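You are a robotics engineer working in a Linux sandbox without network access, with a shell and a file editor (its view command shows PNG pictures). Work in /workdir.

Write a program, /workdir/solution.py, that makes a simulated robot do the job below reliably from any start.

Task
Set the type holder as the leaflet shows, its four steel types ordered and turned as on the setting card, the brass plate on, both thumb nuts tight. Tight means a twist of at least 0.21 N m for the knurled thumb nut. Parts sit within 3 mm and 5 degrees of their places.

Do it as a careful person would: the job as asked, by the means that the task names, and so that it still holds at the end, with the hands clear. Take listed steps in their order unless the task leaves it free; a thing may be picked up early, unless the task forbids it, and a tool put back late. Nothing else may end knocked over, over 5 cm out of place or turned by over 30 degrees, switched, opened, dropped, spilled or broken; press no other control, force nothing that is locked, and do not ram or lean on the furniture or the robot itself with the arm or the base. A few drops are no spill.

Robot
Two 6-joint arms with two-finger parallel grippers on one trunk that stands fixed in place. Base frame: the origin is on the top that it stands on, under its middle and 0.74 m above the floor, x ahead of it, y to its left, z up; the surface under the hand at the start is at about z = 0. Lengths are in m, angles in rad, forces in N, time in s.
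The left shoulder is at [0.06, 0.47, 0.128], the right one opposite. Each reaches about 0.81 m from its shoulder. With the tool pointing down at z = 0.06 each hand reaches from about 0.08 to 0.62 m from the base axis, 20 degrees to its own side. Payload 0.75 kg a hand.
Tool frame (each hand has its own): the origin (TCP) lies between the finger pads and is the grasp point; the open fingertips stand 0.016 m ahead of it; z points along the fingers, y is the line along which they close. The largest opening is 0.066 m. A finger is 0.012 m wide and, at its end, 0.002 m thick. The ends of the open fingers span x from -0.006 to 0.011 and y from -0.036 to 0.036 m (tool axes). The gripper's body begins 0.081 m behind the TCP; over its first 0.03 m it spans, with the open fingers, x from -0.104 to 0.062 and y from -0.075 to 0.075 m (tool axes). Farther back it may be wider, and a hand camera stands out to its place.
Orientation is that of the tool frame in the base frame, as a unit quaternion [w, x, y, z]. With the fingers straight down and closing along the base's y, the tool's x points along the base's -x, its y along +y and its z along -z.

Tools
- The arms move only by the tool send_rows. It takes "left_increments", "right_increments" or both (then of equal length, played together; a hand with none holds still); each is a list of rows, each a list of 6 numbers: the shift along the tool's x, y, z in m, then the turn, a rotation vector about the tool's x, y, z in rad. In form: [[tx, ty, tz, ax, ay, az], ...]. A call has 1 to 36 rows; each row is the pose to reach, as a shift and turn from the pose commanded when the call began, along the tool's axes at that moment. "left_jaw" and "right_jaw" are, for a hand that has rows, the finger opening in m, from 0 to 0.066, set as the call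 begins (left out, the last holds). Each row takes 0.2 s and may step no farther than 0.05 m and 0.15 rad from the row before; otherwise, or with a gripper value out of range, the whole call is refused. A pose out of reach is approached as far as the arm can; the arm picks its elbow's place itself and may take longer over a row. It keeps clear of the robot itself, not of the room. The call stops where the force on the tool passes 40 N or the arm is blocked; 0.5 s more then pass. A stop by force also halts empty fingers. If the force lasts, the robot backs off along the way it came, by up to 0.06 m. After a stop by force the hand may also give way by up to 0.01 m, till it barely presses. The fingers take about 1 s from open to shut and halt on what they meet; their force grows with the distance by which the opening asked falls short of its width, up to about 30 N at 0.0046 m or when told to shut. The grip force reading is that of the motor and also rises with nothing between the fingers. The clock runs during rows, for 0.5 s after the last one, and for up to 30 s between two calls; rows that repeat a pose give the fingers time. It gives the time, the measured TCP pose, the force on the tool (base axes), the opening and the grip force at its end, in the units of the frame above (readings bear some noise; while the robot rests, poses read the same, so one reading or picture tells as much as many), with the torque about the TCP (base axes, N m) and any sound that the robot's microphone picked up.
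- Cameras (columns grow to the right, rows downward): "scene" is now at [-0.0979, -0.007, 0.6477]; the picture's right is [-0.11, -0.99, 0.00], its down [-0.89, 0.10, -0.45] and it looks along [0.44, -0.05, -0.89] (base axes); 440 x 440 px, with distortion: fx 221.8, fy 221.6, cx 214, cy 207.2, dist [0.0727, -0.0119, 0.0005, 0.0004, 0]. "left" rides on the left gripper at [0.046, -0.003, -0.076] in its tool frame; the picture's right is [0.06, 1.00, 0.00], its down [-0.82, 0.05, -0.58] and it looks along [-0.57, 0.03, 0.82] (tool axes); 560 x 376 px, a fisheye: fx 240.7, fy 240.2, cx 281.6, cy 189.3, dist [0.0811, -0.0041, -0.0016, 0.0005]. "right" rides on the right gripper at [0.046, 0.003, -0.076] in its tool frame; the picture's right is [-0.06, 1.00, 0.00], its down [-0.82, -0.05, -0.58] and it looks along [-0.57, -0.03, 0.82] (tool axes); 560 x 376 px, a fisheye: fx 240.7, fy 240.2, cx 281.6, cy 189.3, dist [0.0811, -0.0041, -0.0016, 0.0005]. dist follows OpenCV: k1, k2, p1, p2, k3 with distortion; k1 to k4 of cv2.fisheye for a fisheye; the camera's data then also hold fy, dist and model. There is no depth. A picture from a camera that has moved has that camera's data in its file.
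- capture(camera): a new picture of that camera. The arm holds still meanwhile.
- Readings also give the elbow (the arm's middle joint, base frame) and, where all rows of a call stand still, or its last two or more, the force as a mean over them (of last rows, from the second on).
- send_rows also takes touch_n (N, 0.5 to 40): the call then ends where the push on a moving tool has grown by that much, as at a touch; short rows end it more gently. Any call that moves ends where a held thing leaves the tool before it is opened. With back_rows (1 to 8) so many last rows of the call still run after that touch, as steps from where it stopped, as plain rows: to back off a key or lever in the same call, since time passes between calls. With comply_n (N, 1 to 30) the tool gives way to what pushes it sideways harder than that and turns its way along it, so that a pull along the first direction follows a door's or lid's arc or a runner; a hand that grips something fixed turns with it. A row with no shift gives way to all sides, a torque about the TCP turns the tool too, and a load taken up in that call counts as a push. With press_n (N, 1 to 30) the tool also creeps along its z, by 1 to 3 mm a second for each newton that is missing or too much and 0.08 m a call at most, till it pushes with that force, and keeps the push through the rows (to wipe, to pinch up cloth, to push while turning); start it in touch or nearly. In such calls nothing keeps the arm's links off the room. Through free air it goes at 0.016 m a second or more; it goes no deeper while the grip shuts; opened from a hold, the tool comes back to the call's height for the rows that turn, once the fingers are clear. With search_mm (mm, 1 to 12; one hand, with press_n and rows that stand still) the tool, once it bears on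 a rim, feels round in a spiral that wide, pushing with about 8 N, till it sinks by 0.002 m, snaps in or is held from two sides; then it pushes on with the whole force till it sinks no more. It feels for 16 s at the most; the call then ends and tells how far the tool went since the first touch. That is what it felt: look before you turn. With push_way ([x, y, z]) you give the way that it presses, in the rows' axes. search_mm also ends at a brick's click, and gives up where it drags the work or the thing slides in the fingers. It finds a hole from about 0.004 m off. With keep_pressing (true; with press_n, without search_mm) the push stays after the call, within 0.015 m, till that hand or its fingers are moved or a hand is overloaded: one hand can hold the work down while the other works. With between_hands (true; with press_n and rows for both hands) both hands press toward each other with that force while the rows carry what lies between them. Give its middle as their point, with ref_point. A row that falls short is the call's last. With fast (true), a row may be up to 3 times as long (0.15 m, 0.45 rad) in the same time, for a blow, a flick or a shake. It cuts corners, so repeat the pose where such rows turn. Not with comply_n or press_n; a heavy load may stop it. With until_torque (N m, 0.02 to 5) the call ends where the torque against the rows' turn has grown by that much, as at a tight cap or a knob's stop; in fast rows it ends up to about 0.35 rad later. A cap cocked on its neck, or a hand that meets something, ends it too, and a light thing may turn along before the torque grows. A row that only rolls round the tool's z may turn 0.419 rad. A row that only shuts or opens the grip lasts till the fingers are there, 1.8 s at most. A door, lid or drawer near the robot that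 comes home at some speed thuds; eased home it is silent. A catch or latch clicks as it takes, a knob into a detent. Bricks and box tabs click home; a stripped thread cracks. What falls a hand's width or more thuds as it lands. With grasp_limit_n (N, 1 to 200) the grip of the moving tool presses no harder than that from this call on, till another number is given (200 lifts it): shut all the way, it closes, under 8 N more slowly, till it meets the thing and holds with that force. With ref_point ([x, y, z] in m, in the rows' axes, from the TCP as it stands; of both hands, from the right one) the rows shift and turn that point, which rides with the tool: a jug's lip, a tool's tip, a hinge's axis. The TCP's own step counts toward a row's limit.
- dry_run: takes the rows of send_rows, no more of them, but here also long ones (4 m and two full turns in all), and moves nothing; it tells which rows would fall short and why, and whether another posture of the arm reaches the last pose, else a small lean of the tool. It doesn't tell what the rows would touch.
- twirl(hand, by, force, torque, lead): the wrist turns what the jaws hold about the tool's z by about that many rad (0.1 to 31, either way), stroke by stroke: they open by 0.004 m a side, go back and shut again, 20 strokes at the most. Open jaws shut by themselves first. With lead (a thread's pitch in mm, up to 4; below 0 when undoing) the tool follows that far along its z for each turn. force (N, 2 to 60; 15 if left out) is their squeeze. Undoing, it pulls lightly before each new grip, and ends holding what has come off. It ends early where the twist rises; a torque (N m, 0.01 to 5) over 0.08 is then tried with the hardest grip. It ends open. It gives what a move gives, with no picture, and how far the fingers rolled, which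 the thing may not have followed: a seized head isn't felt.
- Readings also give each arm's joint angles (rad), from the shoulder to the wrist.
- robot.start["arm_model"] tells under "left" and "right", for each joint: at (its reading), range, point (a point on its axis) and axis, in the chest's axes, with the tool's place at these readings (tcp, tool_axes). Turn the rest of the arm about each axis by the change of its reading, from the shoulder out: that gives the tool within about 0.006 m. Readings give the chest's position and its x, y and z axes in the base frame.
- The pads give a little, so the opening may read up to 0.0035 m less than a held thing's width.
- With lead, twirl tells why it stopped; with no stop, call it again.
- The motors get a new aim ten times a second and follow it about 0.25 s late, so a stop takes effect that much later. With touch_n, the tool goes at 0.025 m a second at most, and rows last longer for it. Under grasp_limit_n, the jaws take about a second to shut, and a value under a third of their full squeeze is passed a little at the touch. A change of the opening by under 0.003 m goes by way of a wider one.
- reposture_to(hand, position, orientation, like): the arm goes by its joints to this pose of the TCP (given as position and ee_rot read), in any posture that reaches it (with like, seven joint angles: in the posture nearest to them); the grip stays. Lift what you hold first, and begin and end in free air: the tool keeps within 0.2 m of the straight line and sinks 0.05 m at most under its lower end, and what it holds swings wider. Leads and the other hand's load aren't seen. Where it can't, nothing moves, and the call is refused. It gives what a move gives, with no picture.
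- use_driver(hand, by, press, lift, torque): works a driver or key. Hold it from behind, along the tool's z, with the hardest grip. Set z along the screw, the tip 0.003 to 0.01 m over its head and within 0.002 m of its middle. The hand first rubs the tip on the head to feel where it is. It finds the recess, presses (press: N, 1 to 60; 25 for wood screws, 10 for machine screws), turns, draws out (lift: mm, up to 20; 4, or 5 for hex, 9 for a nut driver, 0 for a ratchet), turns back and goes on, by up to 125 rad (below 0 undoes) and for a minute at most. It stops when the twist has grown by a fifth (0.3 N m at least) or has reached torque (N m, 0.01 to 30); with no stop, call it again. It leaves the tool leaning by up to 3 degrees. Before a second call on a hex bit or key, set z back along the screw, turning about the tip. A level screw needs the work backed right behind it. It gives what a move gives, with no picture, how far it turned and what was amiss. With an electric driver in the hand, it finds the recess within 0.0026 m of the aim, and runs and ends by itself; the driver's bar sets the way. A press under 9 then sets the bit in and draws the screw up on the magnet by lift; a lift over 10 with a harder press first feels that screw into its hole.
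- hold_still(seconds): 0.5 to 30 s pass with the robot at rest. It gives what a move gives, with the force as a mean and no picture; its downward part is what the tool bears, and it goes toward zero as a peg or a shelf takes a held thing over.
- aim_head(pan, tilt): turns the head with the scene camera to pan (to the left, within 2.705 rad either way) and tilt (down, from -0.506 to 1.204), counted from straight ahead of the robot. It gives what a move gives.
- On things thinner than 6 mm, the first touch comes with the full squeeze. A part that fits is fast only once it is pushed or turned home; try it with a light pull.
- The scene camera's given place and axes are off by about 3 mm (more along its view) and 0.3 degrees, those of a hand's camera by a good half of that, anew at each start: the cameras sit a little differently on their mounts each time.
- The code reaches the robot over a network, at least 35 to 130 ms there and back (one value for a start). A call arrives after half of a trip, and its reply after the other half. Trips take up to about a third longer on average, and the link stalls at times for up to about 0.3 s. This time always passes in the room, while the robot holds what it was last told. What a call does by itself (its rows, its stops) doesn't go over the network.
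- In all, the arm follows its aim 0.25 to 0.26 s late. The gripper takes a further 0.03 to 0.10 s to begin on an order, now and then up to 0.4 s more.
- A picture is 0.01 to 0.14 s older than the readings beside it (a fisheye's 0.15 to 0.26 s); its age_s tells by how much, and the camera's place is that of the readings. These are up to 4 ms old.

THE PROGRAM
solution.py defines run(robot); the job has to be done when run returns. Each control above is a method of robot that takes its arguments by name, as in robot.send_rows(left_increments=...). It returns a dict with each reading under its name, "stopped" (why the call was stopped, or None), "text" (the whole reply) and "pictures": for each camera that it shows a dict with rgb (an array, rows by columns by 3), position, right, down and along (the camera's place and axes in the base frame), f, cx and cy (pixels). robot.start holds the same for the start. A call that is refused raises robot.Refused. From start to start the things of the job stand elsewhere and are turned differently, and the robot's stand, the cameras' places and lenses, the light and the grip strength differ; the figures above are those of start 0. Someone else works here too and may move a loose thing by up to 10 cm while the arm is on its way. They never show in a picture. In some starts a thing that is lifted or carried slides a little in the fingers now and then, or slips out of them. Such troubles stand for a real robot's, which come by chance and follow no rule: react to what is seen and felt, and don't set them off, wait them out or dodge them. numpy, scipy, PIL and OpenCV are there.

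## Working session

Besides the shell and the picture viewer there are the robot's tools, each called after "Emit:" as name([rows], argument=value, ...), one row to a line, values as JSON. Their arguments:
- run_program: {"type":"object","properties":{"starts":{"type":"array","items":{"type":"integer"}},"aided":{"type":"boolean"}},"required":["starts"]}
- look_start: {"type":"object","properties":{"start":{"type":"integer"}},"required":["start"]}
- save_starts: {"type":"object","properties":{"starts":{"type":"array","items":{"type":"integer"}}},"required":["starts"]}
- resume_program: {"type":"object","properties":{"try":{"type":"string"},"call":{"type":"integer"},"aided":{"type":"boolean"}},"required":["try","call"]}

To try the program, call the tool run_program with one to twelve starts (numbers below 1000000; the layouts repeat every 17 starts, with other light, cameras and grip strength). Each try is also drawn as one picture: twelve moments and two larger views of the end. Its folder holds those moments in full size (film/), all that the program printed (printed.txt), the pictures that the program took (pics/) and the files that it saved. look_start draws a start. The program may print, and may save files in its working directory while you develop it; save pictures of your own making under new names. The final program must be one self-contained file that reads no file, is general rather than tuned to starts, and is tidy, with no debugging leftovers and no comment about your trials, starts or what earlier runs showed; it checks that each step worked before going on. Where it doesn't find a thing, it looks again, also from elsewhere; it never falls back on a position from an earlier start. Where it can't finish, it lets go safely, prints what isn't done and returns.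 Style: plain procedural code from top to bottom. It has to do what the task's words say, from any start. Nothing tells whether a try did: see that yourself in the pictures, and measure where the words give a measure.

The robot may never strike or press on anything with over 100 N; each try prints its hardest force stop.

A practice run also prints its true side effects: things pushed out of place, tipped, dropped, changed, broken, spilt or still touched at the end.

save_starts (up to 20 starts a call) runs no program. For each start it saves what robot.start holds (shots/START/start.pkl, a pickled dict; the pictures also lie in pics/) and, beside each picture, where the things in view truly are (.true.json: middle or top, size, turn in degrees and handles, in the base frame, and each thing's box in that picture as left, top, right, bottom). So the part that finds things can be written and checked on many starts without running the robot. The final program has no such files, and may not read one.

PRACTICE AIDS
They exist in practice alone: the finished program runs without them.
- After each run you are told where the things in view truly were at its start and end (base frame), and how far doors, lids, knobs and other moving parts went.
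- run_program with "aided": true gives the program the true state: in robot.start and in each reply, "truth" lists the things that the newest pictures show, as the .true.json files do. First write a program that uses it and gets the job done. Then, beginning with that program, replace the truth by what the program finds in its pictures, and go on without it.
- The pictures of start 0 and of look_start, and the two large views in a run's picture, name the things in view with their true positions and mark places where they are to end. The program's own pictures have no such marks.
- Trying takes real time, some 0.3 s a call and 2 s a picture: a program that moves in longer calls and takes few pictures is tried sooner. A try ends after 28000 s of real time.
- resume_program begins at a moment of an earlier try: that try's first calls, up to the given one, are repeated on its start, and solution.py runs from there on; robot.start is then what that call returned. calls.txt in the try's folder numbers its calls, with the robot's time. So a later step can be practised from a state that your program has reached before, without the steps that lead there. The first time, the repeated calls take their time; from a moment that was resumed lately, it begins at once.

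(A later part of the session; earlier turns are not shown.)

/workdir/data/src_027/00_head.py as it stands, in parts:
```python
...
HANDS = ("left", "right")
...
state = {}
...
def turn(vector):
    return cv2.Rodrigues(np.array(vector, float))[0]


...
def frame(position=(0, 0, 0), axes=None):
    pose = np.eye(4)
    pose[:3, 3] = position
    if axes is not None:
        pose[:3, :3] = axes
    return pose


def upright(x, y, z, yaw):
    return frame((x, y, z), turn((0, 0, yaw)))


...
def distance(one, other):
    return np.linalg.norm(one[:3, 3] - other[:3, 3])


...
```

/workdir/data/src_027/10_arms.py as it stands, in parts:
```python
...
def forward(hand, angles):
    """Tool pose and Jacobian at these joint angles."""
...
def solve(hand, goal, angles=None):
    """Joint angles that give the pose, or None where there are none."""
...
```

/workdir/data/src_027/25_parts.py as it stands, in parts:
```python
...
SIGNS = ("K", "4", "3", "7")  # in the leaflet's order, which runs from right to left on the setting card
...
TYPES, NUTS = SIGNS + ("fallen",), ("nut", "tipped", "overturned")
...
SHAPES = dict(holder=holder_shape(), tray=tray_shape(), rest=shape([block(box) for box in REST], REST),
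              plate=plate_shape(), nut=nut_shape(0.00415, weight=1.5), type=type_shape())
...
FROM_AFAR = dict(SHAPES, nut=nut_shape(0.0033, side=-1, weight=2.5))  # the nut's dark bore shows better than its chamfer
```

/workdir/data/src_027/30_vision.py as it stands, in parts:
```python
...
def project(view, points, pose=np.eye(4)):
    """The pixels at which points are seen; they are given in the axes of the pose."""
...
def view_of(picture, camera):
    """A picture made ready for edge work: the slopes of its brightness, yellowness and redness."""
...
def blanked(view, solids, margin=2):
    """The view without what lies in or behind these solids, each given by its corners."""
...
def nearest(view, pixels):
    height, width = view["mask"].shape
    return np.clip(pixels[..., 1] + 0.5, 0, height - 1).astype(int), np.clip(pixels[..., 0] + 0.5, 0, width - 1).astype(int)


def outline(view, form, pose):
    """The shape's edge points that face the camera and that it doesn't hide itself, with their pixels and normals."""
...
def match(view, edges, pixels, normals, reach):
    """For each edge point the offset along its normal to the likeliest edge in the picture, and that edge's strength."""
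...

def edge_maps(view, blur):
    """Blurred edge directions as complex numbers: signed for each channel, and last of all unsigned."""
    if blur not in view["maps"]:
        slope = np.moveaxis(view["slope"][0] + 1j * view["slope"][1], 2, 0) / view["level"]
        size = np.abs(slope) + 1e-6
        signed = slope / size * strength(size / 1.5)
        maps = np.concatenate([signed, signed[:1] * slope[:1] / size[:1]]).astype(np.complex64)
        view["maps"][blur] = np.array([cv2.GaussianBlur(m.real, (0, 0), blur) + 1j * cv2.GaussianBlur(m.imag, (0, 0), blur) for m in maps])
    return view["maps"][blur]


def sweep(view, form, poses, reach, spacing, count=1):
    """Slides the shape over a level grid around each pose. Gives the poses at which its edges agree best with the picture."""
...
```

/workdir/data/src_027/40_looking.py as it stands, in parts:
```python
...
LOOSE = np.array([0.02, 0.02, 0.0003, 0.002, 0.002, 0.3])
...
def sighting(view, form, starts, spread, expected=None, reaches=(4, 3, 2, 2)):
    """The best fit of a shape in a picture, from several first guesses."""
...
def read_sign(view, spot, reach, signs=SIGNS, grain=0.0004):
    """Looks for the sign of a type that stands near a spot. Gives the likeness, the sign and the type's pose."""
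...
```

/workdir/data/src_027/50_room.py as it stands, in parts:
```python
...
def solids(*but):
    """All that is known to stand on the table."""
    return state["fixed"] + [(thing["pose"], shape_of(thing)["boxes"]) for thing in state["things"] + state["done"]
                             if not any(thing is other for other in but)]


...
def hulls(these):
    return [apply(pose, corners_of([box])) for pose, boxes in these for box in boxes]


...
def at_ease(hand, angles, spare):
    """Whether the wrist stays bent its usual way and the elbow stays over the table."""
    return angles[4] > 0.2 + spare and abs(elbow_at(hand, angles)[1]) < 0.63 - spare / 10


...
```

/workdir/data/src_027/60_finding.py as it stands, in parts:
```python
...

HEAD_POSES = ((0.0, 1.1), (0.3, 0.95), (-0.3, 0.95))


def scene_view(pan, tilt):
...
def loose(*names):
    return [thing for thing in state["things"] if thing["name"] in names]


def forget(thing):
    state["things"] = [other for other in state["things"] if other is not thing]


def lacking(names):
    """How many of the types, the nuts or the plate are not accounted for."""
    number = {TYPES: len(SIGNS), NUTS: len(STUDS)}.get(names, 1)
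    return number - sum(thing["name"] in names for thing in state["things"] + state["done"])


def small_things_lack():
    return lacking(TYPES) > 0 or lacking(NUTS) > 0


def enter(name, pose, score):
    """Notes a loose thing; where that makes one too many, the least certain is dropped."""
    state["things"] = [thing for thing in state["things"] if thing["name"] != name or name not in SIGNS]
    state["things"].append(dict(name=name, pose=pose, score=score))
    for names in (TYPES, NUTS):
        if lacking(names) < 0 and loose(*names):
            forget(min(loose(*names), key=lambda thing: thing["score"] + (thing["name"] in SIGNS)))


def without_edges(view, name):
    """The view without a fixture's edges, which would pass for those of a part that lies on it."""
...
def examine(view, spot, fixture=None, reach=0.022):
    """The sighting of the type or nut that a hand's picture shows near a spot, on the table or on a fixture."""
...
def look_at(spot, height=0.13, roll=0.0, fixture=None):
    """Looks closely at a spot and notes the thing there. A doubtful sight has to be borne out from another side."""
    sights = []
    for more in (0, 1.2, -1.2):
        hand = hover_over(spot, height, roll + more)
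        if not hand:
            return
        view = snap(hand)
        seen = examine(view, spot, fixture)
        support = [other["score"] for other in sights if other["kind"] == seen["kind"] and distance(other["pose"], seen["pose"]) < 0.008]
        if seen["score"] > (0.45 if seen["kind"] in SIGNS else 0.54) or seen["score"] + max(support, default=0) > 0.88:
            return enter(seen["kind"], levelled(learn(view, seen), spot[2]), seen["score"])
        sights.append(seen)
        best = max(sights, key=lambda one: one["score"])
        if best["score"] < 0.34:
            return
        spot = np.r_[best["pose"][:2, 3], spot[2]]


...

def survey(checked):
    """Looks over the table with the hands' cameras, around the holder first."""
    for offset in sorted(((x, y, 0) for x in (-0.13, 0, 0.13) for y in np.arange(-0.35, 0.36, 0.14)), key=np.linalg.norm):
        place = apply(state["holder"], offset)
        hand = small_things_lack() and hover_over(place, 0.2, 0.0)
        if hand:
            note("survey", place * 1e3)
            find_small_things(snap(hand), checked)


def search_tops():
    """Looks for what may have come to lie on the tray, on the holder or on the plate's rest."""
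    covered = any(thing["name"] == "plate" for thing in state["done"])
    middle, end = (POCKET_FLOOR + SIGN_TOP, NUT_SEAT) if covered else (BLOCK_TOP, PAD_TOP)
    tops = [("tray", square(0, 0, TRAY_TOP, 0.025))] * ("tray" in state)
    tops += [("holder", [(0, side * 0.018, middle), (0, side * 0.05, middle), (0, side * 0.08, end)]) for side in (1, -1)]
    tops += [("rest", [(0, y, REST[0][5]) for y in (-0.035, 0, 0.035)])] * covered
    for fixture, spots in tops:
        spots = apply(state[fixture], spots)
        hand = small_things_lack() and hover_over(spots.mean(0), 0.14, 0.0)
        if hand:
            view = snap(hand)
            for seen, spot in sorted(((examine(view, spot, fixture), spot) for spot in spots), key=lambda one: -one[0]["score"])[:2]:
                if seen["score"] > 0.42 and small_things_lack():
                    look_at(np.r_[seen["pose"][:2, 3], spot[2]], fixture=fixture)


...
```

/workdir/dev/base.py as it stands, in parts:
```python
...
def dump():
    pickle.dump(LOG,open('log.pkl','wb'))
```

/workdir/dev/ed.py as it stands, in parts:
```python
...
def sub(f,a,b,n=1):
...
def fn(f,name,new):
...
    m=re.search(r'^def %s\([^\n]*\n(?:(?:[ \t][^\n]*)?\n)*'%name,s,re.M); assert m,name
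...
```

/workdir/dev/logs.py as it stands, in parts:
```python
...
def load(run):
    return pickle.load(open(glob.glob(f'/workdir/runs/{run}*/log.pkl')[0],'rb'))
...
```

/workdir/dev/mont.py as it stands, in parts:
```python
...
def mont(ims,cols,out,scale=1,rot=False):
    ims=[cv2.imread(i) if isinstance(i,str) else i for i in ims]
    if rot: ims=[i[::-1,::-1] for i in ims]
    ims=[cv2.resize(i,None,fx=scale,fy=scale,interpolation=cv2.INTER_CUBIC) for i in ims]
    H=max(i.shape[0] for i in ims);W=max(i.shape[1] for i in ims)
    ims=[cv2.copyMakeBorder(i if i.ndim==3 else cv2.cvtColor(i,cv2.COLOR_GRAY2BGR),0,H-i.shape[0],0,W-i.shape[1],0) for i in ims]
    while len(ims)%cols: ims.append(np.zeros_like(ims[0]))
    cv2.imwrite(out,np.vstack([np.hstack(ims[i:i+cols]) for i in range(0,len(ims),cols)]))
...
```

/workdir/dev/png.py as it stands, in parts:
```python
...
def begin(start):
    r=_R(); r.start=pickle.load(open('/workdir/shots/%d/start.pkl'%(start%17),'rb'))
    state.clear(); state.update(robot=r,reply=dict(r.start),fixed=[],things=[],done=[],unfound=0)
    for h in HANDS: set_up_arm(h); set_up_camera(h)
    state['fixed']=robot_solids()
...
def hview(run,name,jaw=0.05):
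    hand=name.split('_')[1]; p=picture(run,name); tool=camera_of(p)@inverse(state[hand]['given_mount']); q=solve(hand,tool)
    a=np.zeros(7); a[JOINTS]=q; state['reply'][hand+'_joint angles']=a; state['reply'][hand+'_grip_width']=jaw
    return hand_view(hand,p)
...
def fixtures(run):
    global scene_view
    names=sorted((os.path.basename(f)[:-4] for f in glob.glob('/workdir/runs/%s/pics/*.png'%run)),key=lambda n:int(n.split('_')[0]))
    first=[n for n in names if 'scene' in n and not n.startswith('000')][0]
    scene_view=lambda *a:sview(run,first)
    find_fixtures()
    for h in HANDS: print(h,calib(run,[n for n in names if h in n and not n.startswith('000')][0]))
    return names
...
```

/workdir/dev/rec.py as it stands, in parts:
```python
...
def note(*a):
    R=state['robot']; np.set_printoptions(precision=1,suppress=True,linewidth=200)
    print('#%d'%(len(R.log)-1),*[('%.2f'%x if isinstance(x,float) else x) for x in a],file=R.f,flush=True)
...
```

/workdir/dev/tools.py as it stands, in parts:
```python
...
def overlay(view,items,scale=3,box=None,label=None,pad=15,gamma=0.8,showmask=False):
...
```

Emit:
run_program(starts=[0,1,2,3,4,5,7,9], aided=true)

```text
start 0: the program ran to its end; ended at 395 s after 312 calls; force stops 0; side effects: th type was dropped, not set down; th nut was dropped, not set down; th nut was dropped, not set down; picture: runs/030_start0/film.png
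truly, at the start (base frame, m): steel type middle [0.134, -0.033, 0.021], turned -50.0 degrees; steel type middle [0.126, 0.262, 0.021], turned 37.0 degrees; steel type middle [0.141, 0.088, 0.021], turned 11.0 degrees; steel type middle [0.176, 0.005, 0.021], turned 179.0 degrees; brass retaining plate middle [0.213, -0.29, 0.017], turned -90.0 degrees; knurled thumb nut middle [0.302, -0.286, 0.008], turned 73.0 degrees; knurled thumb nut middle [0.333, -0.058, 0.008], turned -88.0 degrees; setting card middle [0.522, 0.199, 0.089], turned -73.0 degrees; type holder leaflet middle [0.511, -0.22, 0.133], turned -85.0 degrees
truly, at the end (base frame, m): steel type middle [0.188, 0.005, 0.021], turned -50.0 degrees; steel type middle [0.186, 0.156, 0.009], turned 82.0 degrees; steel type middle [0.141, 0.088, 0.021], turned 11.0 degrees; steel type middle [0.188, -0.047, 0.021], turned 179.0 degrees; brass retaining plate middle [0.213, -0.29, 0.017], turned -90.0 degrees; knurled thumb nut middle [0.276, -0.206, 0.008], turned 69.0 degrees; knurled thumb nut middle [0.34, -0.054, 0.008], turned -87.0 degrees; setting card middle [0.522, 0.199, 0.089], turned -73.0 degrees; type holder leaflet middle [0.511, -0.22, 0.133], turned -85.0 degrees

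start 1: the program ran to its end; ended at 408 s after 310 calls; force stops 0; side effects: none; picture: runs/030_start1/film.png
truly, at the start (base frame, m): steel type middle [0.153, 0.047, 0.021], turned 79.0 degrees; steel type middle [0.339, 0.211, 0.021], turned 65.0 degrees; steel type middle [0.285, 0.131, 0.021], turned 165.0 degrees; steel type middle [0.335, 0.096, 0.021], turned -69.0 degrees; brass retaining plate middle [0.212, -0.29, 0.017], turned -91.0 degrees; knurled thumb nut middle [0.336, -0.046, 0.008], turned 18.0 degrees; knurled thumb nut middle [0.29, -0.38, 0.008], turned -18.0 degrees; type holder leaflet middle [0.539, -0.273, 0.133], turned -83.0 degrees; setting card middle [0.468, 0.126, 0.089], turned -97.0 degrees
truly, at the end (base frame, m): steel type middle [0.153, 0.047, 0.021], turned 79.0 degrees; steel type middle [0.326, 0.12, 0.021], turned 65.0 degrees; steel type middle [0.284, 0.113, 0.021], turned 165.0 degrees; steel type middle [0.367, 0.072, 0.021], turned -69.0 degrees; brass retaining plate middle [0.212, -0.29, 0.017], turned -91.0 degrees; knurled thumb nut middle [0.334, -0.059, 0.008], turned 15.0 degrees; knurled thumb nut middle [0.276, -0.216, 0.008], turned -16.0 degrees; type holder leaflet middle [0.539, -0.273, 0.133], turned -83.0 degrees; setting card middle [0.468, 0.126, 0.089], turned -97.0 degrees

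start 2: the program ran to its end; ended at 378 s after 294 calls; force stops 0; side effects: none; picture: runs/030_start2/film.png
truly, at the start (base frame, m): steel type middle [0.157, 0.091, 0.021], turned -68.0 degrees; steel type middle [0.348, 0.159, 0.021], turned -179.0 degrees; steel type middle [0.085, 0.223, 0.021], turned 44.0 degrees; steel type middle [0.274, 0.516, 0.021], turned 60.0 degrees; brass retaining plate middle [0.213, -0.14, 0.017], turned -90.0 degrees; knurled thumb nut middle [0.131, -0.14, 0.008], turned -102.0 degrees; knurled thumb nut middle [0.273, -0.186, 0.008], turned -81.0 degrees; type holder leaflet middle [0.462, -0.129, 0.133], turned -99.0 degrees; setting card middle [0.538, 0.3, 0.089], turned -91.0 degrees
truly, at the end (base frame, m): steel type middle [0.181, 0.088, 0.021], turned -67.0 degrees; steel type middle [0.324, 0.13, 0.021], turned -179.0 degrees; steel type middle [0.166, 0.183, 0.021], turned 43.0 degrees; steel type middle [0.274, 0.516, 0.021], turned 60.0 degrees; brass retaining plate middle [0.213, -0.14, 0.017], turned -90.0 degrees; knurled thumb nut middle [0.184, 0.008, 0.008], turned -110.0 degrees; knurled thumb nut middle [0.278, -0.078, 0.008], turned -72.0 degrees; setting card middle [0.538, 0.3, 0.089], turned -91.0 degrees

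start 3: the program ran to its end; ended at 421 s after 307 calls; force stops 0; side effects: none; picture: runs/030_start3/film.png
truly, at the start (base frame, m): steel type middle [0.339, 0.423, 0.021], turned -147.0 degrees; steel type middle [0.127, 0.008, 0.021], turned -97.0 degrees; steel type middle [0.345, 0.314, 0.021], turned 132.0 degrees; steel type middle [0.299, 0.225, 0.021], turned -5.0 degrees; brass retaining plate middle [0.163, -0.19, 0.017], turned -90.0 degrees; knurled thumb nut middle [0.37, 0.128, 0.008], turned -130.0 degrees; knurled thumb nut middle [0.085, -0.233, 0.008], turned 109.0 degrees; setting card middle [0.491, 0.354, 0.089], turned -109.0 degrees; type holder leaflet middle [0.46, -0.129, 0.133], turned -86.0 degrees
truly, at the end (base frame, m): steel type middle [0.223, 0.234, 0.021], turned -146.0 degrees; steel type middle [0.133, -0.043, 0.009], turned -153.0 degrees; steel type middle [0.345, 0.314, 0.021], turned 132.0 degrees; steel type middle [0.261, 0.147, 0.021], turned -6.0 degrees; brass retaining plate middle [0.163, -0.19, 0.017], turned -90.0 degrees; knurled thumb nut middle [0.282, 0.075, 0.008], turned -135.0 degrees; knurled thumb nut middle [0.13, -0.081, 0.008], turned 102.0 degrees
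", line 1832, in run
    try: _run(robot)
         ~~~~^^^^^^^
  File "solution.py", line 1891, in _run
    hand = hover_over(apply(state["holder"], offset), 0.2, 0.0)
  File "solution.py", line 1051, in hover_over
    follow(hand, route, OPEN)
    ~~~~~~^^^^^^^^^^^^^^^^^^^
  File "solution.py", line 933, in follow
    stopped = move(hand, pose, rest=2 * last, jaw=jaw if last or pose is not route[0] else None)
  File "solution.py", line 227, in move
    stopped = send(hand, rows_to(command, part), **options)
  File "solution.py", line 205, in send
    raise Trouble("a move was refused (%s)" % refusal)
<run_path>.Trouble: a move was refused (row 2 steps farther than a row can; nothing moved)

start 4: the program ran to its end; ended at 395 s after 309 calls; force stops 0; side effects: none; picture: runs/030_start4/film.png
truly, at the start (base frame, m): steel type middle [0.375, 0.341, 0.021], turned -168.0 degrees; steel type middle [0.408, 0.425, 0.021], turned 59.0 degrees; steel type middle [0.219, 0.036, 0.021], turned 43.0 degrees; steel type middle [0.143, 0.196, 0.021], turned 68.0 degrees; brass retaining plate middle [0.263, -0.19, 0.017], turned -90.0 degrees; knurled thumb nut middle [0.385, -0.082, 0.008], turned 67.0 degrees; knurled thumb nut middle [0.339, -0.22, 0.008], turned 41.0 degrees; type holder leaflet middle [0.573, -0.188, 0.133], turned -96.0 degrees; setting card middle [0.571, 0.345, 0.089], turned -77.0 degrees
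truly, at the end (base frame, m): steel type middle [0.396, 0.299, 0.021], turned -168.0 degrees; steel type middle [0.32, 0.219, 0.021], turned 60.0 degrees; steel type middle [0.187, -0.081, 0.009], turned -92.0 degrees; steel type middle [0.143, 0.196, 0.021], turned 68.0 degrees; brass retaining plate middle [0.263, -0.19, 0.017], turned -90.0 degrees; knurled thumb nut middle [0.366, -0.098, 0.008], turned 74.0 degrees; knurled thumb nut middle [0.312, -0.086, 0.008], turned 51.0 degrees

start 5: the program ran to its end; ended at 438 s after 327 calls; force stops 0; side effects: none; picture: runs/030_start5/film.png
truly, at the start (base frame, m): steel type middle [0.224, -0.028, 0.021], turned 68.0 degrees; steel type middle [0.191, -0.11, 0.021], turned 168.0 degrees; steel type middle [0.228, -0.091, 0.021], turned -114.0 degrees; steel type middle [0.219, 0.087, 0.021], turned -123.0 degrees; brass retaining plate middle [0.063, -0.29, 0.017], turned -90.0 degrees; knurled thumb nut middle [-0.059, -0.275, 0.008], turned 164.0 degrees; knurled thumb nut middle [0.162, -0.368, 0.008], turned 128.0 degrees; type holder leaflet middle [0.387, -0.341, 0.133], turned -97.0 degrees; setting card middle [0.351, 0.145, 0.089], turned -82.0 degrees
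truly, at the end (base frame, m): steel type middle [0.214, -0.019, 0.021], turned 69.0 degrees; steel type middle [0.166, -0.06, 0.021], turned 168.0 degrees; steel type middle [0.187, -0.041, 0.009], turned -123.0 degrees; steel type middle [0.219, 0.087, 0.021], turned -123.0 degrees; brass retaining plate middle [0.063, -0.29, 0.017], turned -90.0 degrees; knurled thumb nut middle [-0.025, -0.167, 0.008], turned 172.0 degrees; knurled thumb nut middle [0.124, -0.405, 0.008], turned 132.0 degrees; type holder leaflet middle [0.387, -0.341, 0.133], turned -97.0 degrees; setting card middle [0.351, 0.145, 0.089], turned -82.0 degrees

start 7: the program ran to its end; ended at 394 s after 307 calls; force stops 0; side effects: none; picture: runs/030_start7/film.png
truly, at the start (base frame, m): steel type middle [0.409, 0.195, 0.021], turned 87.0 degrees; steel type middle [0.38, -0.013, 0.021], turned 76.0 degrees; steel type middle [0.292, 0.331, 0.021], turned 59.0 degrees; steel type middle [0.371, 0.102, 0.021], turned -16.0 degrees; brass retaining plate middle [0.26, -0.289, 0.017], turned -87.0 degrees; knurled thumb nut middle [0.223, -0.112, 0.008], turned 15.0 degrees; knurled thumb nut middle [0.424, -0.193, 0.008], turned 55.0 degrees; setting card middle [0.569, 0.258, 0.089], turned -94.0 degrees; type holder leaflet middle [0.581, -0.29, 0.133], turned -84.0 degrees
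truly, at the end (base frame, m): steel type middle [0.39, 0.119, 0.021], turned 87.0 degrees; steel type middle [0.379, -0.051, 0.021], turned 76.0 degrees; steel type middle [0.292, 0.331, 0.021], turned 59.0 degrees; steel type middle [0.381, 0.1, 0.021], turned -15.0 degrees; brass retaining plate middle [0.26, -0.289, 0.017], turned -87.0 degrees; knurled thumb nut middle [0.224, -0.066, 0.008], turned 16.0 degrees; knurled thumb nut middle [0.364, -0.127, 0.008], turned 53.0 degrees; setting card middle [0.569, 0.258, 0.089], turned -94.0 degrees; type holder leaflet middle [0.581, -0.29, 0.133], turned -84.0 degrees

start 9: the program ran to its end; ended at 379 s after 299 calls; force stops 0; side effects: none; picture: runs/030_start9/film.png
truly, at the start (base frame, m): steel type middle [0.168, 0.045, 0.021], turned 96.0 degrees; steel type middle [0.329, 0.076, 0.021], turned 94.0 degrees; steel type middle [0.384, 0.236, 0.021], turned 6.0 degrees; steel type middle [0.263, 0.353, 0.021], turned 21.0 degrees; brass retaining plate middle [0.213, -0.29, 0.017], turned -90.0 degrees; knurled thumb nut middle [0.074, -0.046, 0.008], turned -96.0 degrees; knurled thumb nut middle [0.064, -0.265, 0.008], turned -142.0 degrees; type holder leaflet middle [0.472, -0.241, 0.133], turned -103.0 degrees; setting card middle [0.518, 0.241, 0.089], turned -105.0 degrees
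truly, at the end (base frame, m): steel type middle [0.157, 0.05, 0.021], turned 97.0 degrees; steel type middle [0.334, 0.229, 0.009], turned 52.0 degrees; steel type middle [0.314, 0.059, 0.021], turned 6.0 degrees; steel type middle [0.263, 0.353, 0.021], turned 21.0 degrees; brass retaining plate middle [0.213, -0.29, 0.017], turned -90.0 degrees; knurled thumb nut middle [0.187, -0.023, 0.014], turned -174.0 degrees; knurled thumb nut middle [0.161, -0.116, 0.008], turned -137.0 degrees; type holder leaflet middle [0.472, -0.241, 0.133], turned -103.0 degrees; setting card middle [0.518, 0.241, 0.089], turned -105.0 degrees
```

```bash
cd /workdir; ls -la runs/030_*/data.pkl | awk '{print $5,$9}'; tail -12 runs/030_start3/notes.txt | cut -c1-220; tail -12 runs/030_start3/calls.txt; cat > dev/data.py <<'E'
exec(open('/workdir/dev/png.py').read())
def load_data(run):
    D=pickle.load(open('/workdir/runs/%s/data.pkl'%run,'rb')); begin(0); state.update(D['state']); state['things']=loose('plate'); return D['data']
def dview(d):
    p=dict(d['view'],rgb=cv2.imdecode(d['rgb'],1)); v=view_of(p,p['camera']); v['mask']=cv2.imdecode(d['mask'],0)
    for h in HANDS: state[h].update(d['arms'][h])
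    return v
E
cat > /tmp/a.py <<'E'
exec(open('/workdir/dev/data.py').read())
D=load_data('030_start3')
print(state['holder'][:3,3])
for d in D[-6:]: print(d['tag'][0],d['view'].get('hand'),d['view'].get('angles'),forward(d['view']['hand'],d['view']['angles'])[0][:3,3])
print(sum(d['tag'][0]=='survey' for d in D))
print(np.array(sorted(((x, y, 0) for x in (-0.13, 0, 0.13) for y in np.arange(-0.35, 0.36, 0.14)), key=np.linalg.norm))[:,:2].round(2).tolist())
E
python3 /tmp/a.py
```

```text
10814242 runs/030_start0/data.pkl
11782161 runs/030_start1/data.pkl
11017636 runs/030_start2/data.pkl
11293371 runs/030_start3/data.pkl
11395778 runs/030_start4/data.pkl
12011652 runs/030_start5/data.pkl
11067262 runs/030_start7/data.pkl
11426984 runs/030_start9/data.pkl
#107 collar 0.18
#109 shut nut left [ 0.2  0.4 -0.  -0.1 -0.  -0.1] 26.70 30.00
#111 in hand [-0.   0.1 -0.3 -0.   0.   0. ] 0.86 width 26.70
#122 locate nut [-4.3 -1.  -2.8 -0.6 -0.  -2.9] 0.65
#126 locate nut [ 0.2  0.1  0.5  0.1  0.  -0.5] 0.69
#126 collar 0.10
#127 shut nut right [-0.1  0.7 -0.1 -0.4  0.2  0.1] 26.50 29.90
#129 in hand [ 1.8 -1.   1.8  1.1  1.8  0. ] 0.78 width 26.50
#145 [{'name': 'steel type', 'centre': [0.223, 0.234, 0.021], 'size': [0.018, 0.018, 0.043], 'yaw': -146.0, 'tilt': 0, 'foot_top_z': [0.0, 0.043]}, {'name': 'steel type', 'centre': [0.133, -0.043, 0.009], 'size': [0.018,
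#299 dry run: 10 row 10 (row 10: the arm would meet the robot's body; short by 0.004 m and 0.297 rad; another posture of the arm reaches th
#300 dry run: 23 row 23 (row 23: the arm would meet the robot's body; short by 0.022 m and 1.71 rad; another posture of the arm reaches the
#307 REFUSED send_rows row 2 steps farther than a row can; nothing moved
295 404.9 s send_rows
296 405.0 s capture
297 405.4 s dry_run
298 408.0 s send_rows
299 408.1 s dry_run
300 408.5 s dry_run
301 408.7 s dry_run
302 414.5 s send_rows
303 418.8 s send_rows
304 420.0 s send_rows
305 420.1 s capture
306 421.0 s dry_run
[0.1992 0.0692 0.    ]
survey left [ 0.6156 -0.0688  1.7451 -0.0037  1.4778  0.0577] [0.3337 0.2774 0.2   ]
survey right [ 0.9801 -0.3924  2.0629 -0.0575  1.4795  0.0364] [ 0.2017 -0.2792  0.1986]
survey left [ 0.3504 -0.7081  2.2409 -0.0205  1.5987  0.0563] [0.2042 0.4217 0.2063]
survey right [ 1.5526 -0.5473  2.1844 -0.0431  1.5215  0.0284] [ 0.0721 -0.2793  0.1957]
survey right [ 0.6348 -0.0831  1.7695 -0.0319  1.4602  0.0165] [ 0.3307 -0.2784  0.1976]
survey left [ 3.056  -1.0906  2.4009 -0.044   2.0842 -2.3596] [0.0595 0.4624 0.2034]
17
[[0.0, -0.07], [0.0, 0.07], [-0.13, -0.07], [0.13, -0.07], [-0.13, 0.07], [0.13, 0.07], [0.0, -0.21], [0.0, 0.21], [-0.13, -0.21], [0.13, -0.21], [-0.13, 0.21], [0.13, 0.21], [0.0, -0.35], [0.0, 0.35], [-0.13, -0.35], [0.13, -0.35], [-0.13, 0.35], [0.13, 0.35]]
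```

```bash
cd /workdir; cat dev/ed.py; python3 - <<'E'
exec(open('/workdir/dev/ed.py').read())
fn('10_arms','elbow_at','''def joint_at(hand, angles, number):
    arm = state[hand]
    point = arm["point"][number]
    for i in reversed(range(number)):
        point = arm["point"][i] + turn(arm["axis"][i] * (angles[i] - arm["at"][i])) @ (point - arm["point"][i])
    return point
''')
fn('50_room','at_ease','''def at_ease(hand, angles, spare):
    """Whether the wrist stays bent its usual way and off the waist's axis, and the elbow stays over the table."""
    elbow, wrist = joint_at(hand, angles, 2), joint_at(hand, angles, 4) - state[hand]["point"][0]
    return angles[4] > 0.2 + spare and abs(elbow[1]) < 0.63 - spare / 10 and np.hypot(*wrist[:2]) > 0.065 + spare / 10
''')
E
grep -n elbow_at src/*.py dev/*.py | head; cat > /tmp/a.py <<'E'
exec(open('/workdir/dev/data.py').read())
D=load_data('030_start3')
for d in D[-4:]:
    h=d['view']['hand'];q=d['view']['angles'];p=forward(h,q)[0]; print(joint_at(h,q,4),p[:3,3]-0.205*p[:3,2],state[h]['point'][0],at_ease(h,q,0))
E
python3 /tmp/a.py
cat > /tmp/ev.py <<'E'
exec(open('/workdir/dev/data.py').read())
out=[]
def kind_of(t): return ('type' if t['centre'][2]>.015 else 'fallen') if 'steel' in t['name'] else 'tipped' if t['centre'][2]>.011 else 'nut'
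for s in sys.argv[1:]:
    run='030_start'+s; D=load_data(run)
    for i,d in enumerate(D):
        if d['tag'][0] in('thing','empty'):
            v=dview(d); spot=d['tag'][1]; t0=time.time()
            true=kind_of(d['tag'][2]) if d['tag'][0]=='thing' else 'empty'
            seen=examine(v,spot)
            err=np.linalg.norm(seen['pose'][:2,3]-d['tag'][2]['centre'][:2]) if true!='empty' else 0
            e,px,_=outline(v,SHAPES[seen['kind']],seen['pose'])
            out.append((run,i,true,seen['kind'],seen['score'],err,time.time()-t0,seen['pose']))
pickle.dump(out,open('/tmp/ev_%s.pkl'%sys.argv[1],'wb'))
E
cat > /tmp/rep.py <<'E'
import pickle,numpy as np
O=pickle.load(open('/tmp/ev_0.pkl','rb'))+pickle.load(open('/tmp/ev_4.pkl','rb'))
from collections import defaultdict
G=defaultdict(list)
for o in O: G[o[2],'type' if len(o[3])==1 else o[3]].append(o)
for k in sorted(G): print(k,len(G[k]),' '.join('%d'%(100*o[4])+('!' if o[5]>0.012 else '') for o in sorted(G[k],key=lambda o:o[4])))
print('time',np.mean([o[6] for o in O]))
E
(python3 /tmp/ev.py 0 1 2 3 & python3 /tmp/ev.py 4 5 7 9; wait); python3 /tmp/rep.py
```

```text
import re
def sub(f,a,b,n=1):
    s=open('/workdir/src/'+f.replace('.py','')+'.py').read(); assert s.count(a)>=1,(f,a); open('/workdir/src/'+f.replace('.py','')+'.py','w').write(s.replace(a,b) if n==0 else s.replace(a,b,n))
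def fn(f,name,new):
    s=open('/workdir/src/'+f.replace('.py','')+'.py').read()
    m=re.search(r'^def %s\([^\n]*\n(?:(?:[ \t][^\n]*)?\n)*'%name,s,re.M); assert m,name
    open('/workdir/src/'+f.replace('.py','')+'.py','w').write(s[:m.start()]+(new.strip('\n')+'\n\n\n' if new else '')+s[m.end():])
[0.2008 0.4186 0.4059] [0.2006 0.4185 0.4112] [0.06   0.4701 0.0799] True
[ 0.0635 -0.2759  0.3952] [ 0.0634 -0.2759  0.4005] [ 0.06   -0.4699  0.0799] True
[ 0.3277 -0.2728  0.3972] [ 0.3276 -0.2727  0.4025] [ 0.06   -0.4699  0.0799] True
[0.0089 0.4657 0.3966] [0.0076 0.4658 0.4017] [0.06   0.4701 0.0799] False
('empty', 'fallen') 3 31 50 54
('empty', 'tipped') 9 21 26 27 37 39 66 71 72 87
('fallen', 'fallen') 12 50 53 56 56 58! 58 61 63 65! 68! 70 77
('fallen', 'tipped') 2 41 62
('fallen', 'type') 1 66!
('nut', 'fallen') 1 25!
('nut', 'nut') 41 52 55 56 61 62 62 62 62 65 66 67 68 68 69 70 70 70 71 73 73 73 73 74 74 74 75 75 76 76 76 76 76 76 77 78 78 78 79 80 86 89
('nut', 'tipped') 2 27! 67!
('tipped', 'tipped') 3 53! 59! 67!
('type', 'fallen') 3 58! 63! 65!
('type', 'nut') 4 50 55 56 56
('type', 'tipped') 5 57! 69! 72! 72 76!
('type', 'type') 69 51 52 52 52 52 53 54 55! 55 56 56 57 57 57 57 57 57 58 58 58 59 59 60 60 61 61 61 62 62! 62 62 62 62 63 64 64 64 66 66 66 66 66 67 67 67 68 68 69 69 69 69 69 69 70 71 72 72 73 73 73 74 75 75 75 76 76 76 77 77
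time 0.17353172917519846
```

```bash
cd /workdir; cat > /tmp/bad.py <<'E'
exec(open('/workdir/dev/data.py').read())
O=pickle.load(open('/tmp/ev_0.pkl','rb'))+pickle.load(open('/tmp/ev_4.pkl','rb'))
ims=[]; last=None
for run,i,true,kind,score,err,t,pose in O:
    k='type' if len(kind)==1 else kind
    if (true!='empty' and k!=true) or (true=='empty' and score>0.45) or (len(sys.argv)>1 and true in sys.argv[1:]):
        if run!=last: D=load_data(run); last=run
        v=dview(D[i]); ims.append(overlay(v,[(SHAPES[kind],pose)],1.6,70,'%s/%d %s>%s %.2f'%(run[-1],i,true[:4],kind[:4],score),dot=10,showmask=True))
mont(ims,6,'/workdir/v/a.png')
E
python3 /tmp/bad.py
```

```text
(no output)
```

View /workdir/v/a.png

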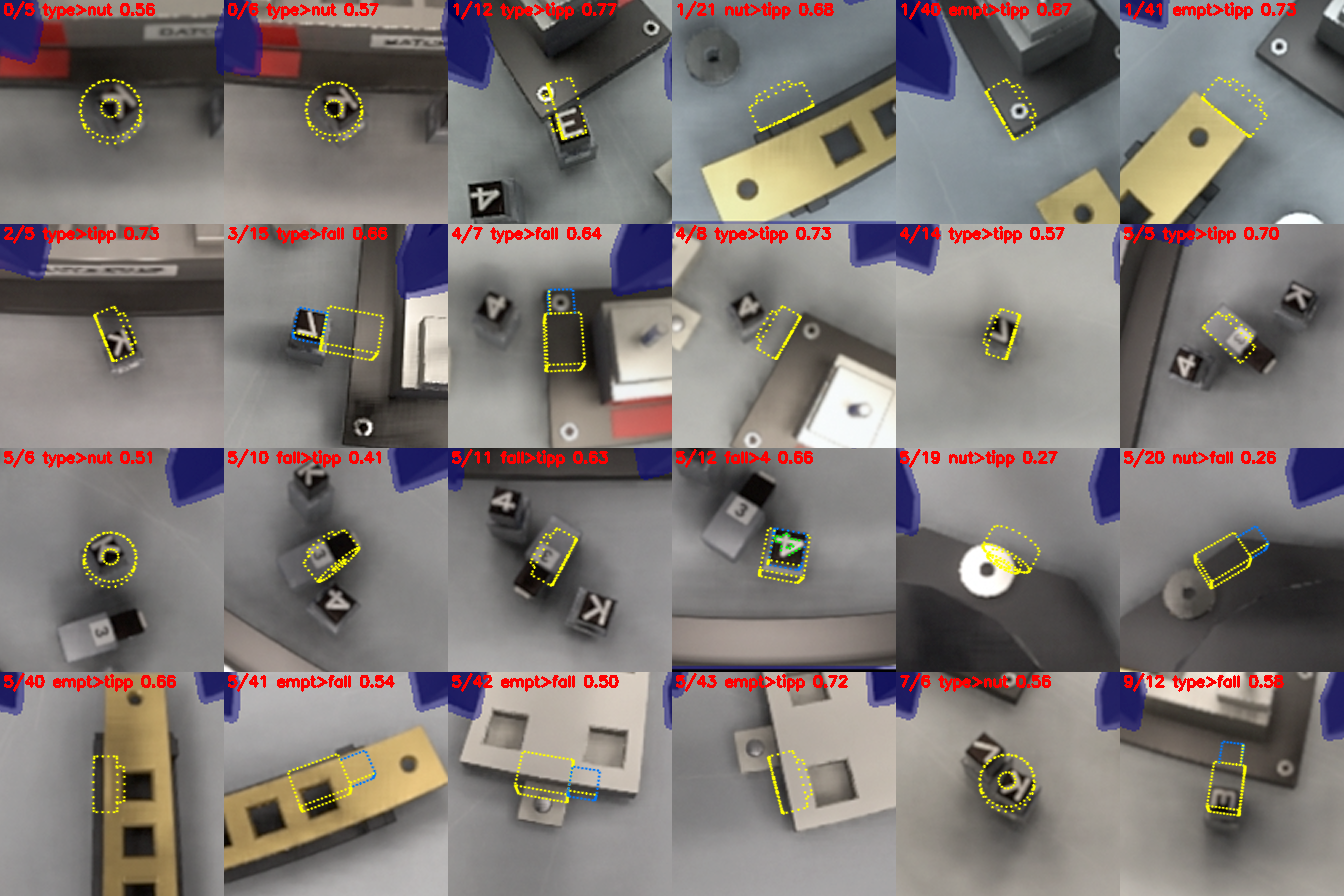

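```bash
cd /workdir; cat > /tmp/ev2.py <<'E'
exec(open('/workdir/dev/data.py').read())
from scipy.linalg import eigh
def kind_of(t): return ('type' if t['centre'][2]>.015 else 'fallen') if 'steel' in t['name'] else 'tipped' if t['centre'][2]>.011 else 'nut'
def metrics(view,form,pose):
    e,px,n=outline(view,form,pose)
    if len(e)<5: return (0,0,0,0,0)
    o,p=match(view,e,px,n,2); seen=view['mask'][nearest(view,px)]>0; f=p*np.exp(-o**2)*seen
    along=np.linalg.norm(project(view,e[:,:3]+1e-3*e[:,3:6],pose)-px,axis=1)
    d=np.linalg.norm(px[:,None]-px[None],axis=2); crowd=(np.exp(-(d/2.5)**2)*(n@n.T)**2).sum(1)
    w=e[:,14]; w2=1/crowd
    def worst(w,u): 
        return eigh((n.T*(w*f))@n,(n.T*(w*np.where(seen,1,u)))@n+1e-6*np.eye(2),eigvals_only=True)[0]
    return ((w*f).sum()/(w*np.where(seen,1,.1)).sum(), worst(w,.5), (w2*f).sum()/(w2*np.where(seen,1,.5)).sum(), worst(w2,.5), (w2*seen).sum()/w2.sum())
def cands(v,spot,reach=0.026):
    low = hulls(solid for solid in solids() if solid[1][0][5] < 0.035 and distance(solid[0], frame(spot)) < 0.25)
    clear = blanked(v, [hull for hull in low if hull[:, 2].max() > spot[2] + 0.002], 0)
    R=[]
    for kind in ('fallen','nut','tipped'):
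        yaws=[0] if kind=='nut' else np.arange(32)*np.pi/16
        for rank,st in enumerate(sweep(clear, FROM_AFAR[kind], [upright(*spot, yaw) for yaw in yaws], reach, 0.002, 6)):
            s=sighting(clear,FROM_AFAR[kind],[st],LOOSE); R.append(dict(kind=kind,rank=rank,pose=s['pose'],score=s['score'],m=metrics(clear,FROM_AFAR[kind],s['pose'])))
    like,sign,pose=read_sign(clear,spot,reach)
    s=sighting(clear,SHAPES[sign],[pose],LOOSE); R.append(dict(kind=sign,rank=0,pose=s['pose'],score=s['score'],m=metrics(clear,SHAPES[sign],s['pose']),like=like))
    return R
out=[]
if __name__=='__main__':
  for s in sys.argv[1:]:
    if s=='x':
        run='028_start123'; begin(123); fixtures(run)
        for n in ('295_left','415_left','432_left','435_left','444_left','448_left','452_left','456_left'):
            out.append(dict(run=run,i=n,true='fallen',truth=[('fallen',np.array([.165,.138])),('type',np.array([.143,.196]))],c=cands(hview(run,n),np.array([0.162,0.143,0]))))
        continue
    run='030_start'+s; D=load_data(run); truth=[(kind_of(t),np.array(t['centre'][:2])) for t in {str(d['tag'][2]):d['tag'][2] for d in D if d['tag'][0]=='thing'}.values()]
    for i,d in enumerate(D):
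        if d['tag'][0] in('thing','empty'):
            out.append(dict(run=run,i=i,true=kind_of(d['tag'][2]) if d['tag'][0]=='thing' else 'empty',truth=truth,c=cands(dview(d),d['tag'][1])))
  pickle.dump(out,open('/tmp/ev_%s.pkl'%sys.argv[1],'wb'))
E
(python3 /tmp/ev2.py 0 1 2 3 x & python3 /tmp/ev2.py 4 5 7 9; wait)
cat > /tmp/rep2.py <<'E'
import pickle,numpy as np
O=pickle.load(open('/tmp/ev_0.pkl','rb'))+pickle.load(open('/tmp/ev_4.pkl','rb'))
names=['score','worst','flat','flatworst']
for kind in ('fallen','tipped','nut','type'):
    for j,nm in enumerate(names):
        T=[];F=[]
        for o in O:
            c=[c for c in o['c'] if (c['kind']==kind or kind=='type' and len(c['kind'])==1)]
            b=max(c,key=lambda c:c['m'][j]); ok=any(k==kind and np.linalg.norm(p-b['pose'][:2,3])<0.02 for k,p in o['truth'])
            if ok and o['true']==kind: T.append(b['m'][j])
            elif not ok: F.append(b['m'][j])
        print(kind,nm,'true(%d/%d)'%(len(T),sum(o['true']==kind for o in O)),np.round(100*np.sort(T)[:12]).astype(int),'false',np.round(100*np.sort(F)[::-1][:10]).astype(int))
L=[(c['like'],any(k=='type' and np.linalg.norm(p-c['pose'][:2,3])<0.02 for k,p in o['truth'])) for o in O for c in o['c'][-1:]]
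print('like true',np.sort([l for l,k in L if k])[:12].round(2),'false',np.sort([l for l,k in L if not k])[::-1][:12].round(2))
E
python3 /tmp/rep2.py
```

```text
left 0.7468613236760456
right 0.7987804940869675
fallen score true(23/23) [50 54 55 57 57 58 58 59 59 60 63 63] false [74 68 66 65 64 63 62 61 57 56]
fallen worst true(23/23) [44 47 50 51 53 53 54 55 56 58 59 61] false [52 47 47 46 42 42 42 41 41 41]
fallen flat true(23/23) [51 57 57 58 59 60 60 62 62 62 64 64] false [56 54 52 52 49 48 47 47 45 45]
fallen flatworst true(23/23) [42 49 49 50 52 53 54 54 54 56 59 60] false [50 49 48 46 46 44 44 43 43 42]
tipped score true(3/3) [49 58 74] false [90 90 82 80 78 77 76 76 76 75]
tipped worst true(3/3) [42 48 55] false [67 60 57 57 56 55 54 54 53 52]
tipped flat true(3/3) [50 51 62] false [68 60 54 53 53 53 52 52 51 50]
tipped flatworst true(3/3) [38 48 54] false [66 57 51 49 49 48 48 48 47 47]
nut score true(43/44) [43 53 56 56 62 62 62 62 63 63 65 67] false [63 57 56 56 56 55 54 51 51 50]
nut worst true(43/44) [ 2 50 51 53 57 60 60 60 60 61 61 63] false [59 56 53 53 50 49 48 48 47 46]
nut flat true(43/44) [17 48 51 51 57 58 59 59 59 59 60 61] false [60 48 46 45 43 43 42 42 42 42]
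nut flatworst true(43/44) [ 2 44 48 49 51 53 54 54 54 55 55 56] false [54 45 43 41 39 39 38 38 38 38]
type score true(81/81) [40 49 50 51 52 52 52 52 52 53 53 54] false [34 27 27 26 26 25 23 22 22 22]
type worst true(81/81) [35 35 43 44 46 46 48 49 49 49 49 50] false [29 23 23 20 20 20 19 19 19 18]
type flat true(81/81) [46 52 53 54 56 56 56 56 56 57 57 57] false [30 30 28 27 24 23 23 23 21 21]
type flatworst true(81/81) [41 42 45 46 48 50 50 51 51 51 51 53] false [29 26 25 22 20 20 18 18 18 18]
like true [0.85 0.87 0.88 0.88 0.88 0.88 0.89 0.89 0.9  0.9  0.9  0.91] false [0.8  0.8  0.79 0.79 0.79 0.79 0.79 0.77 0.77 0.76 0.75 0.75]
```

```bash
cd /workdir; cat > /tmp/rep3.py <<'E'
import pickle,numpy as np
from collections import defaultdict
O=pickle.load(open('/tmp/ev_0.pkl','rb'))+pickle.load(open('/tmp/ev_4.pkl','rb'))
for j,nm in enumerate(['score','worst','flat','flatworst']):
  for top in (6,3):
    G=defaultdict(list)
    for o in O:
        s=o['c'][-1]
        if s['like']>0.8 and s['score']>0.38: continue
        b=max([c for c in o['c'][:-1] if c['rank']<top],key=lambda c:c['m'][j])
        ok=any(k==b['kind'] and np.linalg.norm(p-b['pose'][:2,3])<0.02 for k,p in o['truth'])
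        G[o['true'],b['kind'],ok].append(b['m'][j])
    print(nm,top,'; '.join('%s>%s%s %s'%(k[0],k[1],'' if k[2] else '!',(100*np.sort(G[k])).astype(int)[slice(0,5) if k[2] else slice(-6,None)]) for k in sorted(G)))
E
python3 /tmp/rep3.py
```

```text
score 6 empty>fallen! [29 50 55]; empty>tipped! [36 47 76 77 89 89]; fallen>fallen [50 57 57 58 58]; fallen>tipped! [59 60]; nut>fallen! [28]; nut>nut [42 52 55 56 61]; nut>tipped! [68 75]; tipped>tipped [49 57 74]
score 3 empty>fallen! [29 30 30 50 55]; empty>tipped! [36 47 71 76 77 87]; fallen>fallen [50 57 57 58 58]; fallen>tipped! [59 60]; nut>fallen! [26]; nut>nut [42 52 55 56 61]; nut>tipped! [68]; tipped>nut! [47]; tipped>tipped [57 69]
worst 6 empty>tipped! [24 25 29 30 34 35]; fallen>fallen [43 46 53 53 53]; fallen>tipped! [56]; nut>nut [49 51 52 57 59]; nut>tipped! [12 17]; tipped>tipped [41 47 55]
worst 3 empty>nut! [16 17]; empty>tipped! [19 20 22 24 30 34]; fallen>fallen [43 46 50 53 53]; nut>nut [49 51 52 57 59]; nut>tipped! [12 17]; tipped>fallen! [39]; tipped>tipped! [23]; tipped>tipped [41]
flat 6 empty>fallen! [13 26 29 29]; empty>tipped! [28 29 30 39 41 43]; fallen>fallen [51 57 57 58 59]; nut>fallen! [16 22]; nut>nut [48 50 51 56 57]; tipped>tipped [50 50 62]
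flat 3 empty>fallen! [13 26 29 29 33]; empty>tipped! [26 27 28 29 30 38]; fallen>fallen [51 57 57 58 59]; nut>fallen! [16 22]; nut>nut [48 50 51 56 57]; tipped>nut! [24]; tipped>tipped! [42]; tipped>tipped [35]
flatworst 6 empty>fallen! [ 4 13 15 18]; empty>nut! [17 18]; empty>tipped! [ 8  9 15 20 26 29]; fallen>fallen [41 49 50 51 52]; nut>fallen! [9]; nut>nut [43 47 48 51 53]; nut>tipped! [9]; tipped>tipped [38 48 54]
flatworst 3 empty>fallen! [ 4 14 15 15]; empty>nut! [ 7 17 18]; empty>tipped! [ 7  9 13 26 29]; fallen>fallen [41 49 50 51 52]; nut>nut [43 47 48 51 53]; nut>tipped! [8 9]; tipped>nut! [16]; tipped>tipped! [34]; tipped>tipped [32]
```

```bash
cd /workdir; python3 - <<'E'
exec(open('/workdir/dev/ed.py').read())
sub('30_vision','def edge_maps(','''def share_shown(view, form, pose):
    """The share of a shape's outline that the picture bears out, in the direction in which it does so least."""
    edges, pixels, normals = outline(view, form, pose)
    offsets, power = match(view, edges, pixels, normals, 2)
    crowd = np.exp(-np.sum((pixels[:, None] - pixels) ** 2, 2) / 2.5 ** 2) * (normals @ normals.T) ** 2
    weighted, seen = normals.T / crowd.sum(1), view["mask"][nearest(view, pixels)]
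    found, whole = weighted * seen * power * np.exp(-offsets ** 2) @ normals, weighted * (1 + seen) / 2 @ normals
    return np.linalg.eigvals(np.linalg.solve(whole + 1e-6 * np.eye(2), found)).real.min()


def edge_maps(''')
fn('60_finding','enter','''def enter(name, pose, score):
    """Notes a loose thing in place of its older entry; where that makes one too many, the least certain is dropped."""
    for thing in loose(*TYPES, *NUTS):
        if thing["name"] == name and name in SIGNS or distance(thing["pose"], pose) < 0.015:
            forget(thing)
    state["things"].append(dict(name=name, pose=pose, score=score))
    for names in (TYPES, NUTS):
        if lacking(names) < 0 and loose(*names):
            forget(min(loose(*names), key=lambda thing: thing["score"] + (thing["name"] in SIGNS)))
''')
fn('60_finding','examine','''def judged(view, kind, start):
    """The sighting of a type or nut, scored by how much of its outline shows."""
    seen = sighting(view, FROM_AFAR[kind], [start], LOOSE)
    return dict(seen, kind=kind, score=share_shown(view, FROM_AFAR[kind], seen["pose"]))


def examine(view, spot, fixture=None, reach=0.026):
    """The sighting of the type or nut that a hand's picture shows near a spot, on the table or on a fixture."""
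    low = hulls(solid for solid in solids() if solid[1][0][5] < 0.035 and distance(solid[0], frame(spot)) < 0.25)
    clear = blanked(view, [hull for hull in low if hull[:, 2].max() > spot[2] + 0.002], 0)
    unset = [sign for sign in SIGNS if all(thing["name"] != sign for thing in state["done"])]
    likeness, sign, pose = read_sign(clear, spot, reach, unset) if unset else (0, None, None)
    sights = [judged(clear, sign, pose)] if likeness > 0.8 else []
    if not sights or sights[0]["score"] < SURE:
        clear = without_edges(clear, fixture) if fixture else clear
        for kind in ("nut", "fallen") + ("tipped",) * (lacking(NUTS) > 0 and not fixture):
            guesses = [upright(*spot, yaw) for yaw in np.arange(1 if kind == "nut" else 32) * np.pi / 16]
            sights += [judged(clear, kind, start) for start in sweep(clear, FROM_AFAR[kind], guesses, reach, 0.002, 6)]
    note("examine", spot * 1e3, max(sights, key=lambda seen: seen["score"])["kind"], max(seen["score"] for seen in sights), sign, float(likeness))
    return max(sights, key=lambda seen: seen["score"])
''')
sub('60_finding','HEAD_POSES = ((0.0, 1.1), (0.3, 0.95), (-0.3, 0.95))\n','HEAD_POSES = ((0.0, 1.1), (0.3, 0.95), (-0.3, 0.95))\nDOUBTFUL, SURE = 0.22, 0.37  # shares of a thing\'s outline that a close look shows\n')
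sub('60_finding','''        if seen["score"] > (0.45 if seen["kind"] in SIGNS else 0.54) or seen["score"] + max(support, default=0) > 0.88:''','''        if seen["score"] + max(support, default=0) / 4 > SURE:''')
sub('60_finding','''if best["score"] < 0.34:''','''if best["score"] < DOUBTFUL:''')
sub('60_finding','''if seen["score"] > 0.42 and small_things_lack():''','''if seen["score"] > DOUBTFUL and small_things_lack():''')
sub('60_finding','''            survey(checked)
            search_tops()''','''            search_tops()
            survey(checked)''')
E
cat dev/x_drop.py | head -60; python3 - <<'E'
import pickle
D=pickle.load(open('/workdir/data/drop0.pkl','rb'))
print(type(D), D.keys() if isinstance(D,dict) else [type(x) for x in D])
E
ls /tmp/*.py
```

```text
def _views(out, tag):
    for name, offs in (("tray", [(0, 0, 0.015)]), ("holder", [(0, 0.07, 0.03), (0, -0.07, 0.03)]), ("plate", [(0, 0, 0)])):
        for off in offs:
            spot = apply(state[name], off)
            hand = hover_over(spot, 0.14, 0.0)
            if hand:
                v = snap(hand)
                out.append(dict(tag=tag, at=name, call=len(state["robot"].log) - 1, view={k: v[k] for k in ('rgb','mask','camera','model','dist','f','fy','cx','cy','hand','angles')}))

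def _run(robot):
    cv2.setNumThreads(1)
    state.update(robot=robot, reply=robot.start, fixed=[], things=[], done=[], unfound=0, tried=[])
    for hand in HANDS:
        set_up_arm(hand)
        set_up_camera(hand)
    persist(prepare)
    rng = np.random.default_rng(int(1e6 * abs(robot.start["left_position"][0])))
    things = [t for t in state["things"] if t["name"] in SIGNS + ("nut",)]
    rng.shuffle(things)
    places = [("tray", 0, 0.025), ("tray", 0, -0.025), ("holder", 0, 0.08), ("holder", 0, 0.0), ("holder", 0, -0.08)]
    for thing, (name, x, y) in zip(things, places):
        try:
            state["tried"] = []
            at = apply(state[name], (x + rng.uniform(-0.03, 0.03), y + rng.uniform(-0.02, 0.02), 0))
            hand, target = take(thing, [upright(*at[:2], 0.085, yaw) for yaw in np.arange(8) * np.pi / 4 + rng.uniform(0, 1)])
            travel(hand, tool_for(hand, target, 0.04))
            state[hand]["held"] = None
            set_jaw(hand, 0.05)
            print("dropped", thing["name"], name, (held := tool_pose(hand))[:3, 3].round(3))
        except Trouble as t:
            print("T", t)
            for hand in HANDS:
                free_hand(hand)
    out = []
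    _views(out, "after")
    v = scene_view(0, 1.1)
    out.append(dict(tag="scene", view={k: v[k] for k in ('rgb','mask','camera','model','dist','f','fy','cx','cy')}))
    print("tray", state["tray"][:2, 3].round(3), "holder", state["holder"][:2, 3].round(3))
    pickle.dump((out, {k: v for k, v in state.items() if k != "robot"}), open("drop.pkl", "wb"))
<class 'tuple'> [<class 'list'>, <class 'dict'>]
/tmp/a.py
/tmp/b.py
/tmp/b1.py
/tmp/b2.py
/tmp/b3.py
/tmp/bad.py
/tmp/c.py
/tmp/d1.py
/tmp/d2.py
/tmp/d3.py
/tmp/e.py
/tmp/e1.py
/tmp/e2.py
/tmp/e3.py
/tmp/e4.py
/tmp/e5.py
/tmp/e6.py
/tmp/ev.py
/tmp/ev2.py
/tmp/ex.py
/tmp/n1.py
/tmp/n2.py
/tmp/o1.py
/tmp/o2.py
/tmp/o3.py
/tmp/o4.py
/tmp/p122.py
/tmp/q122.py
/tmp/rep.py
/tmp/rep2.py
/tmp/rep3.py
/tmp/t.py
/tmp/t3.py
/tmp/tw.py
```

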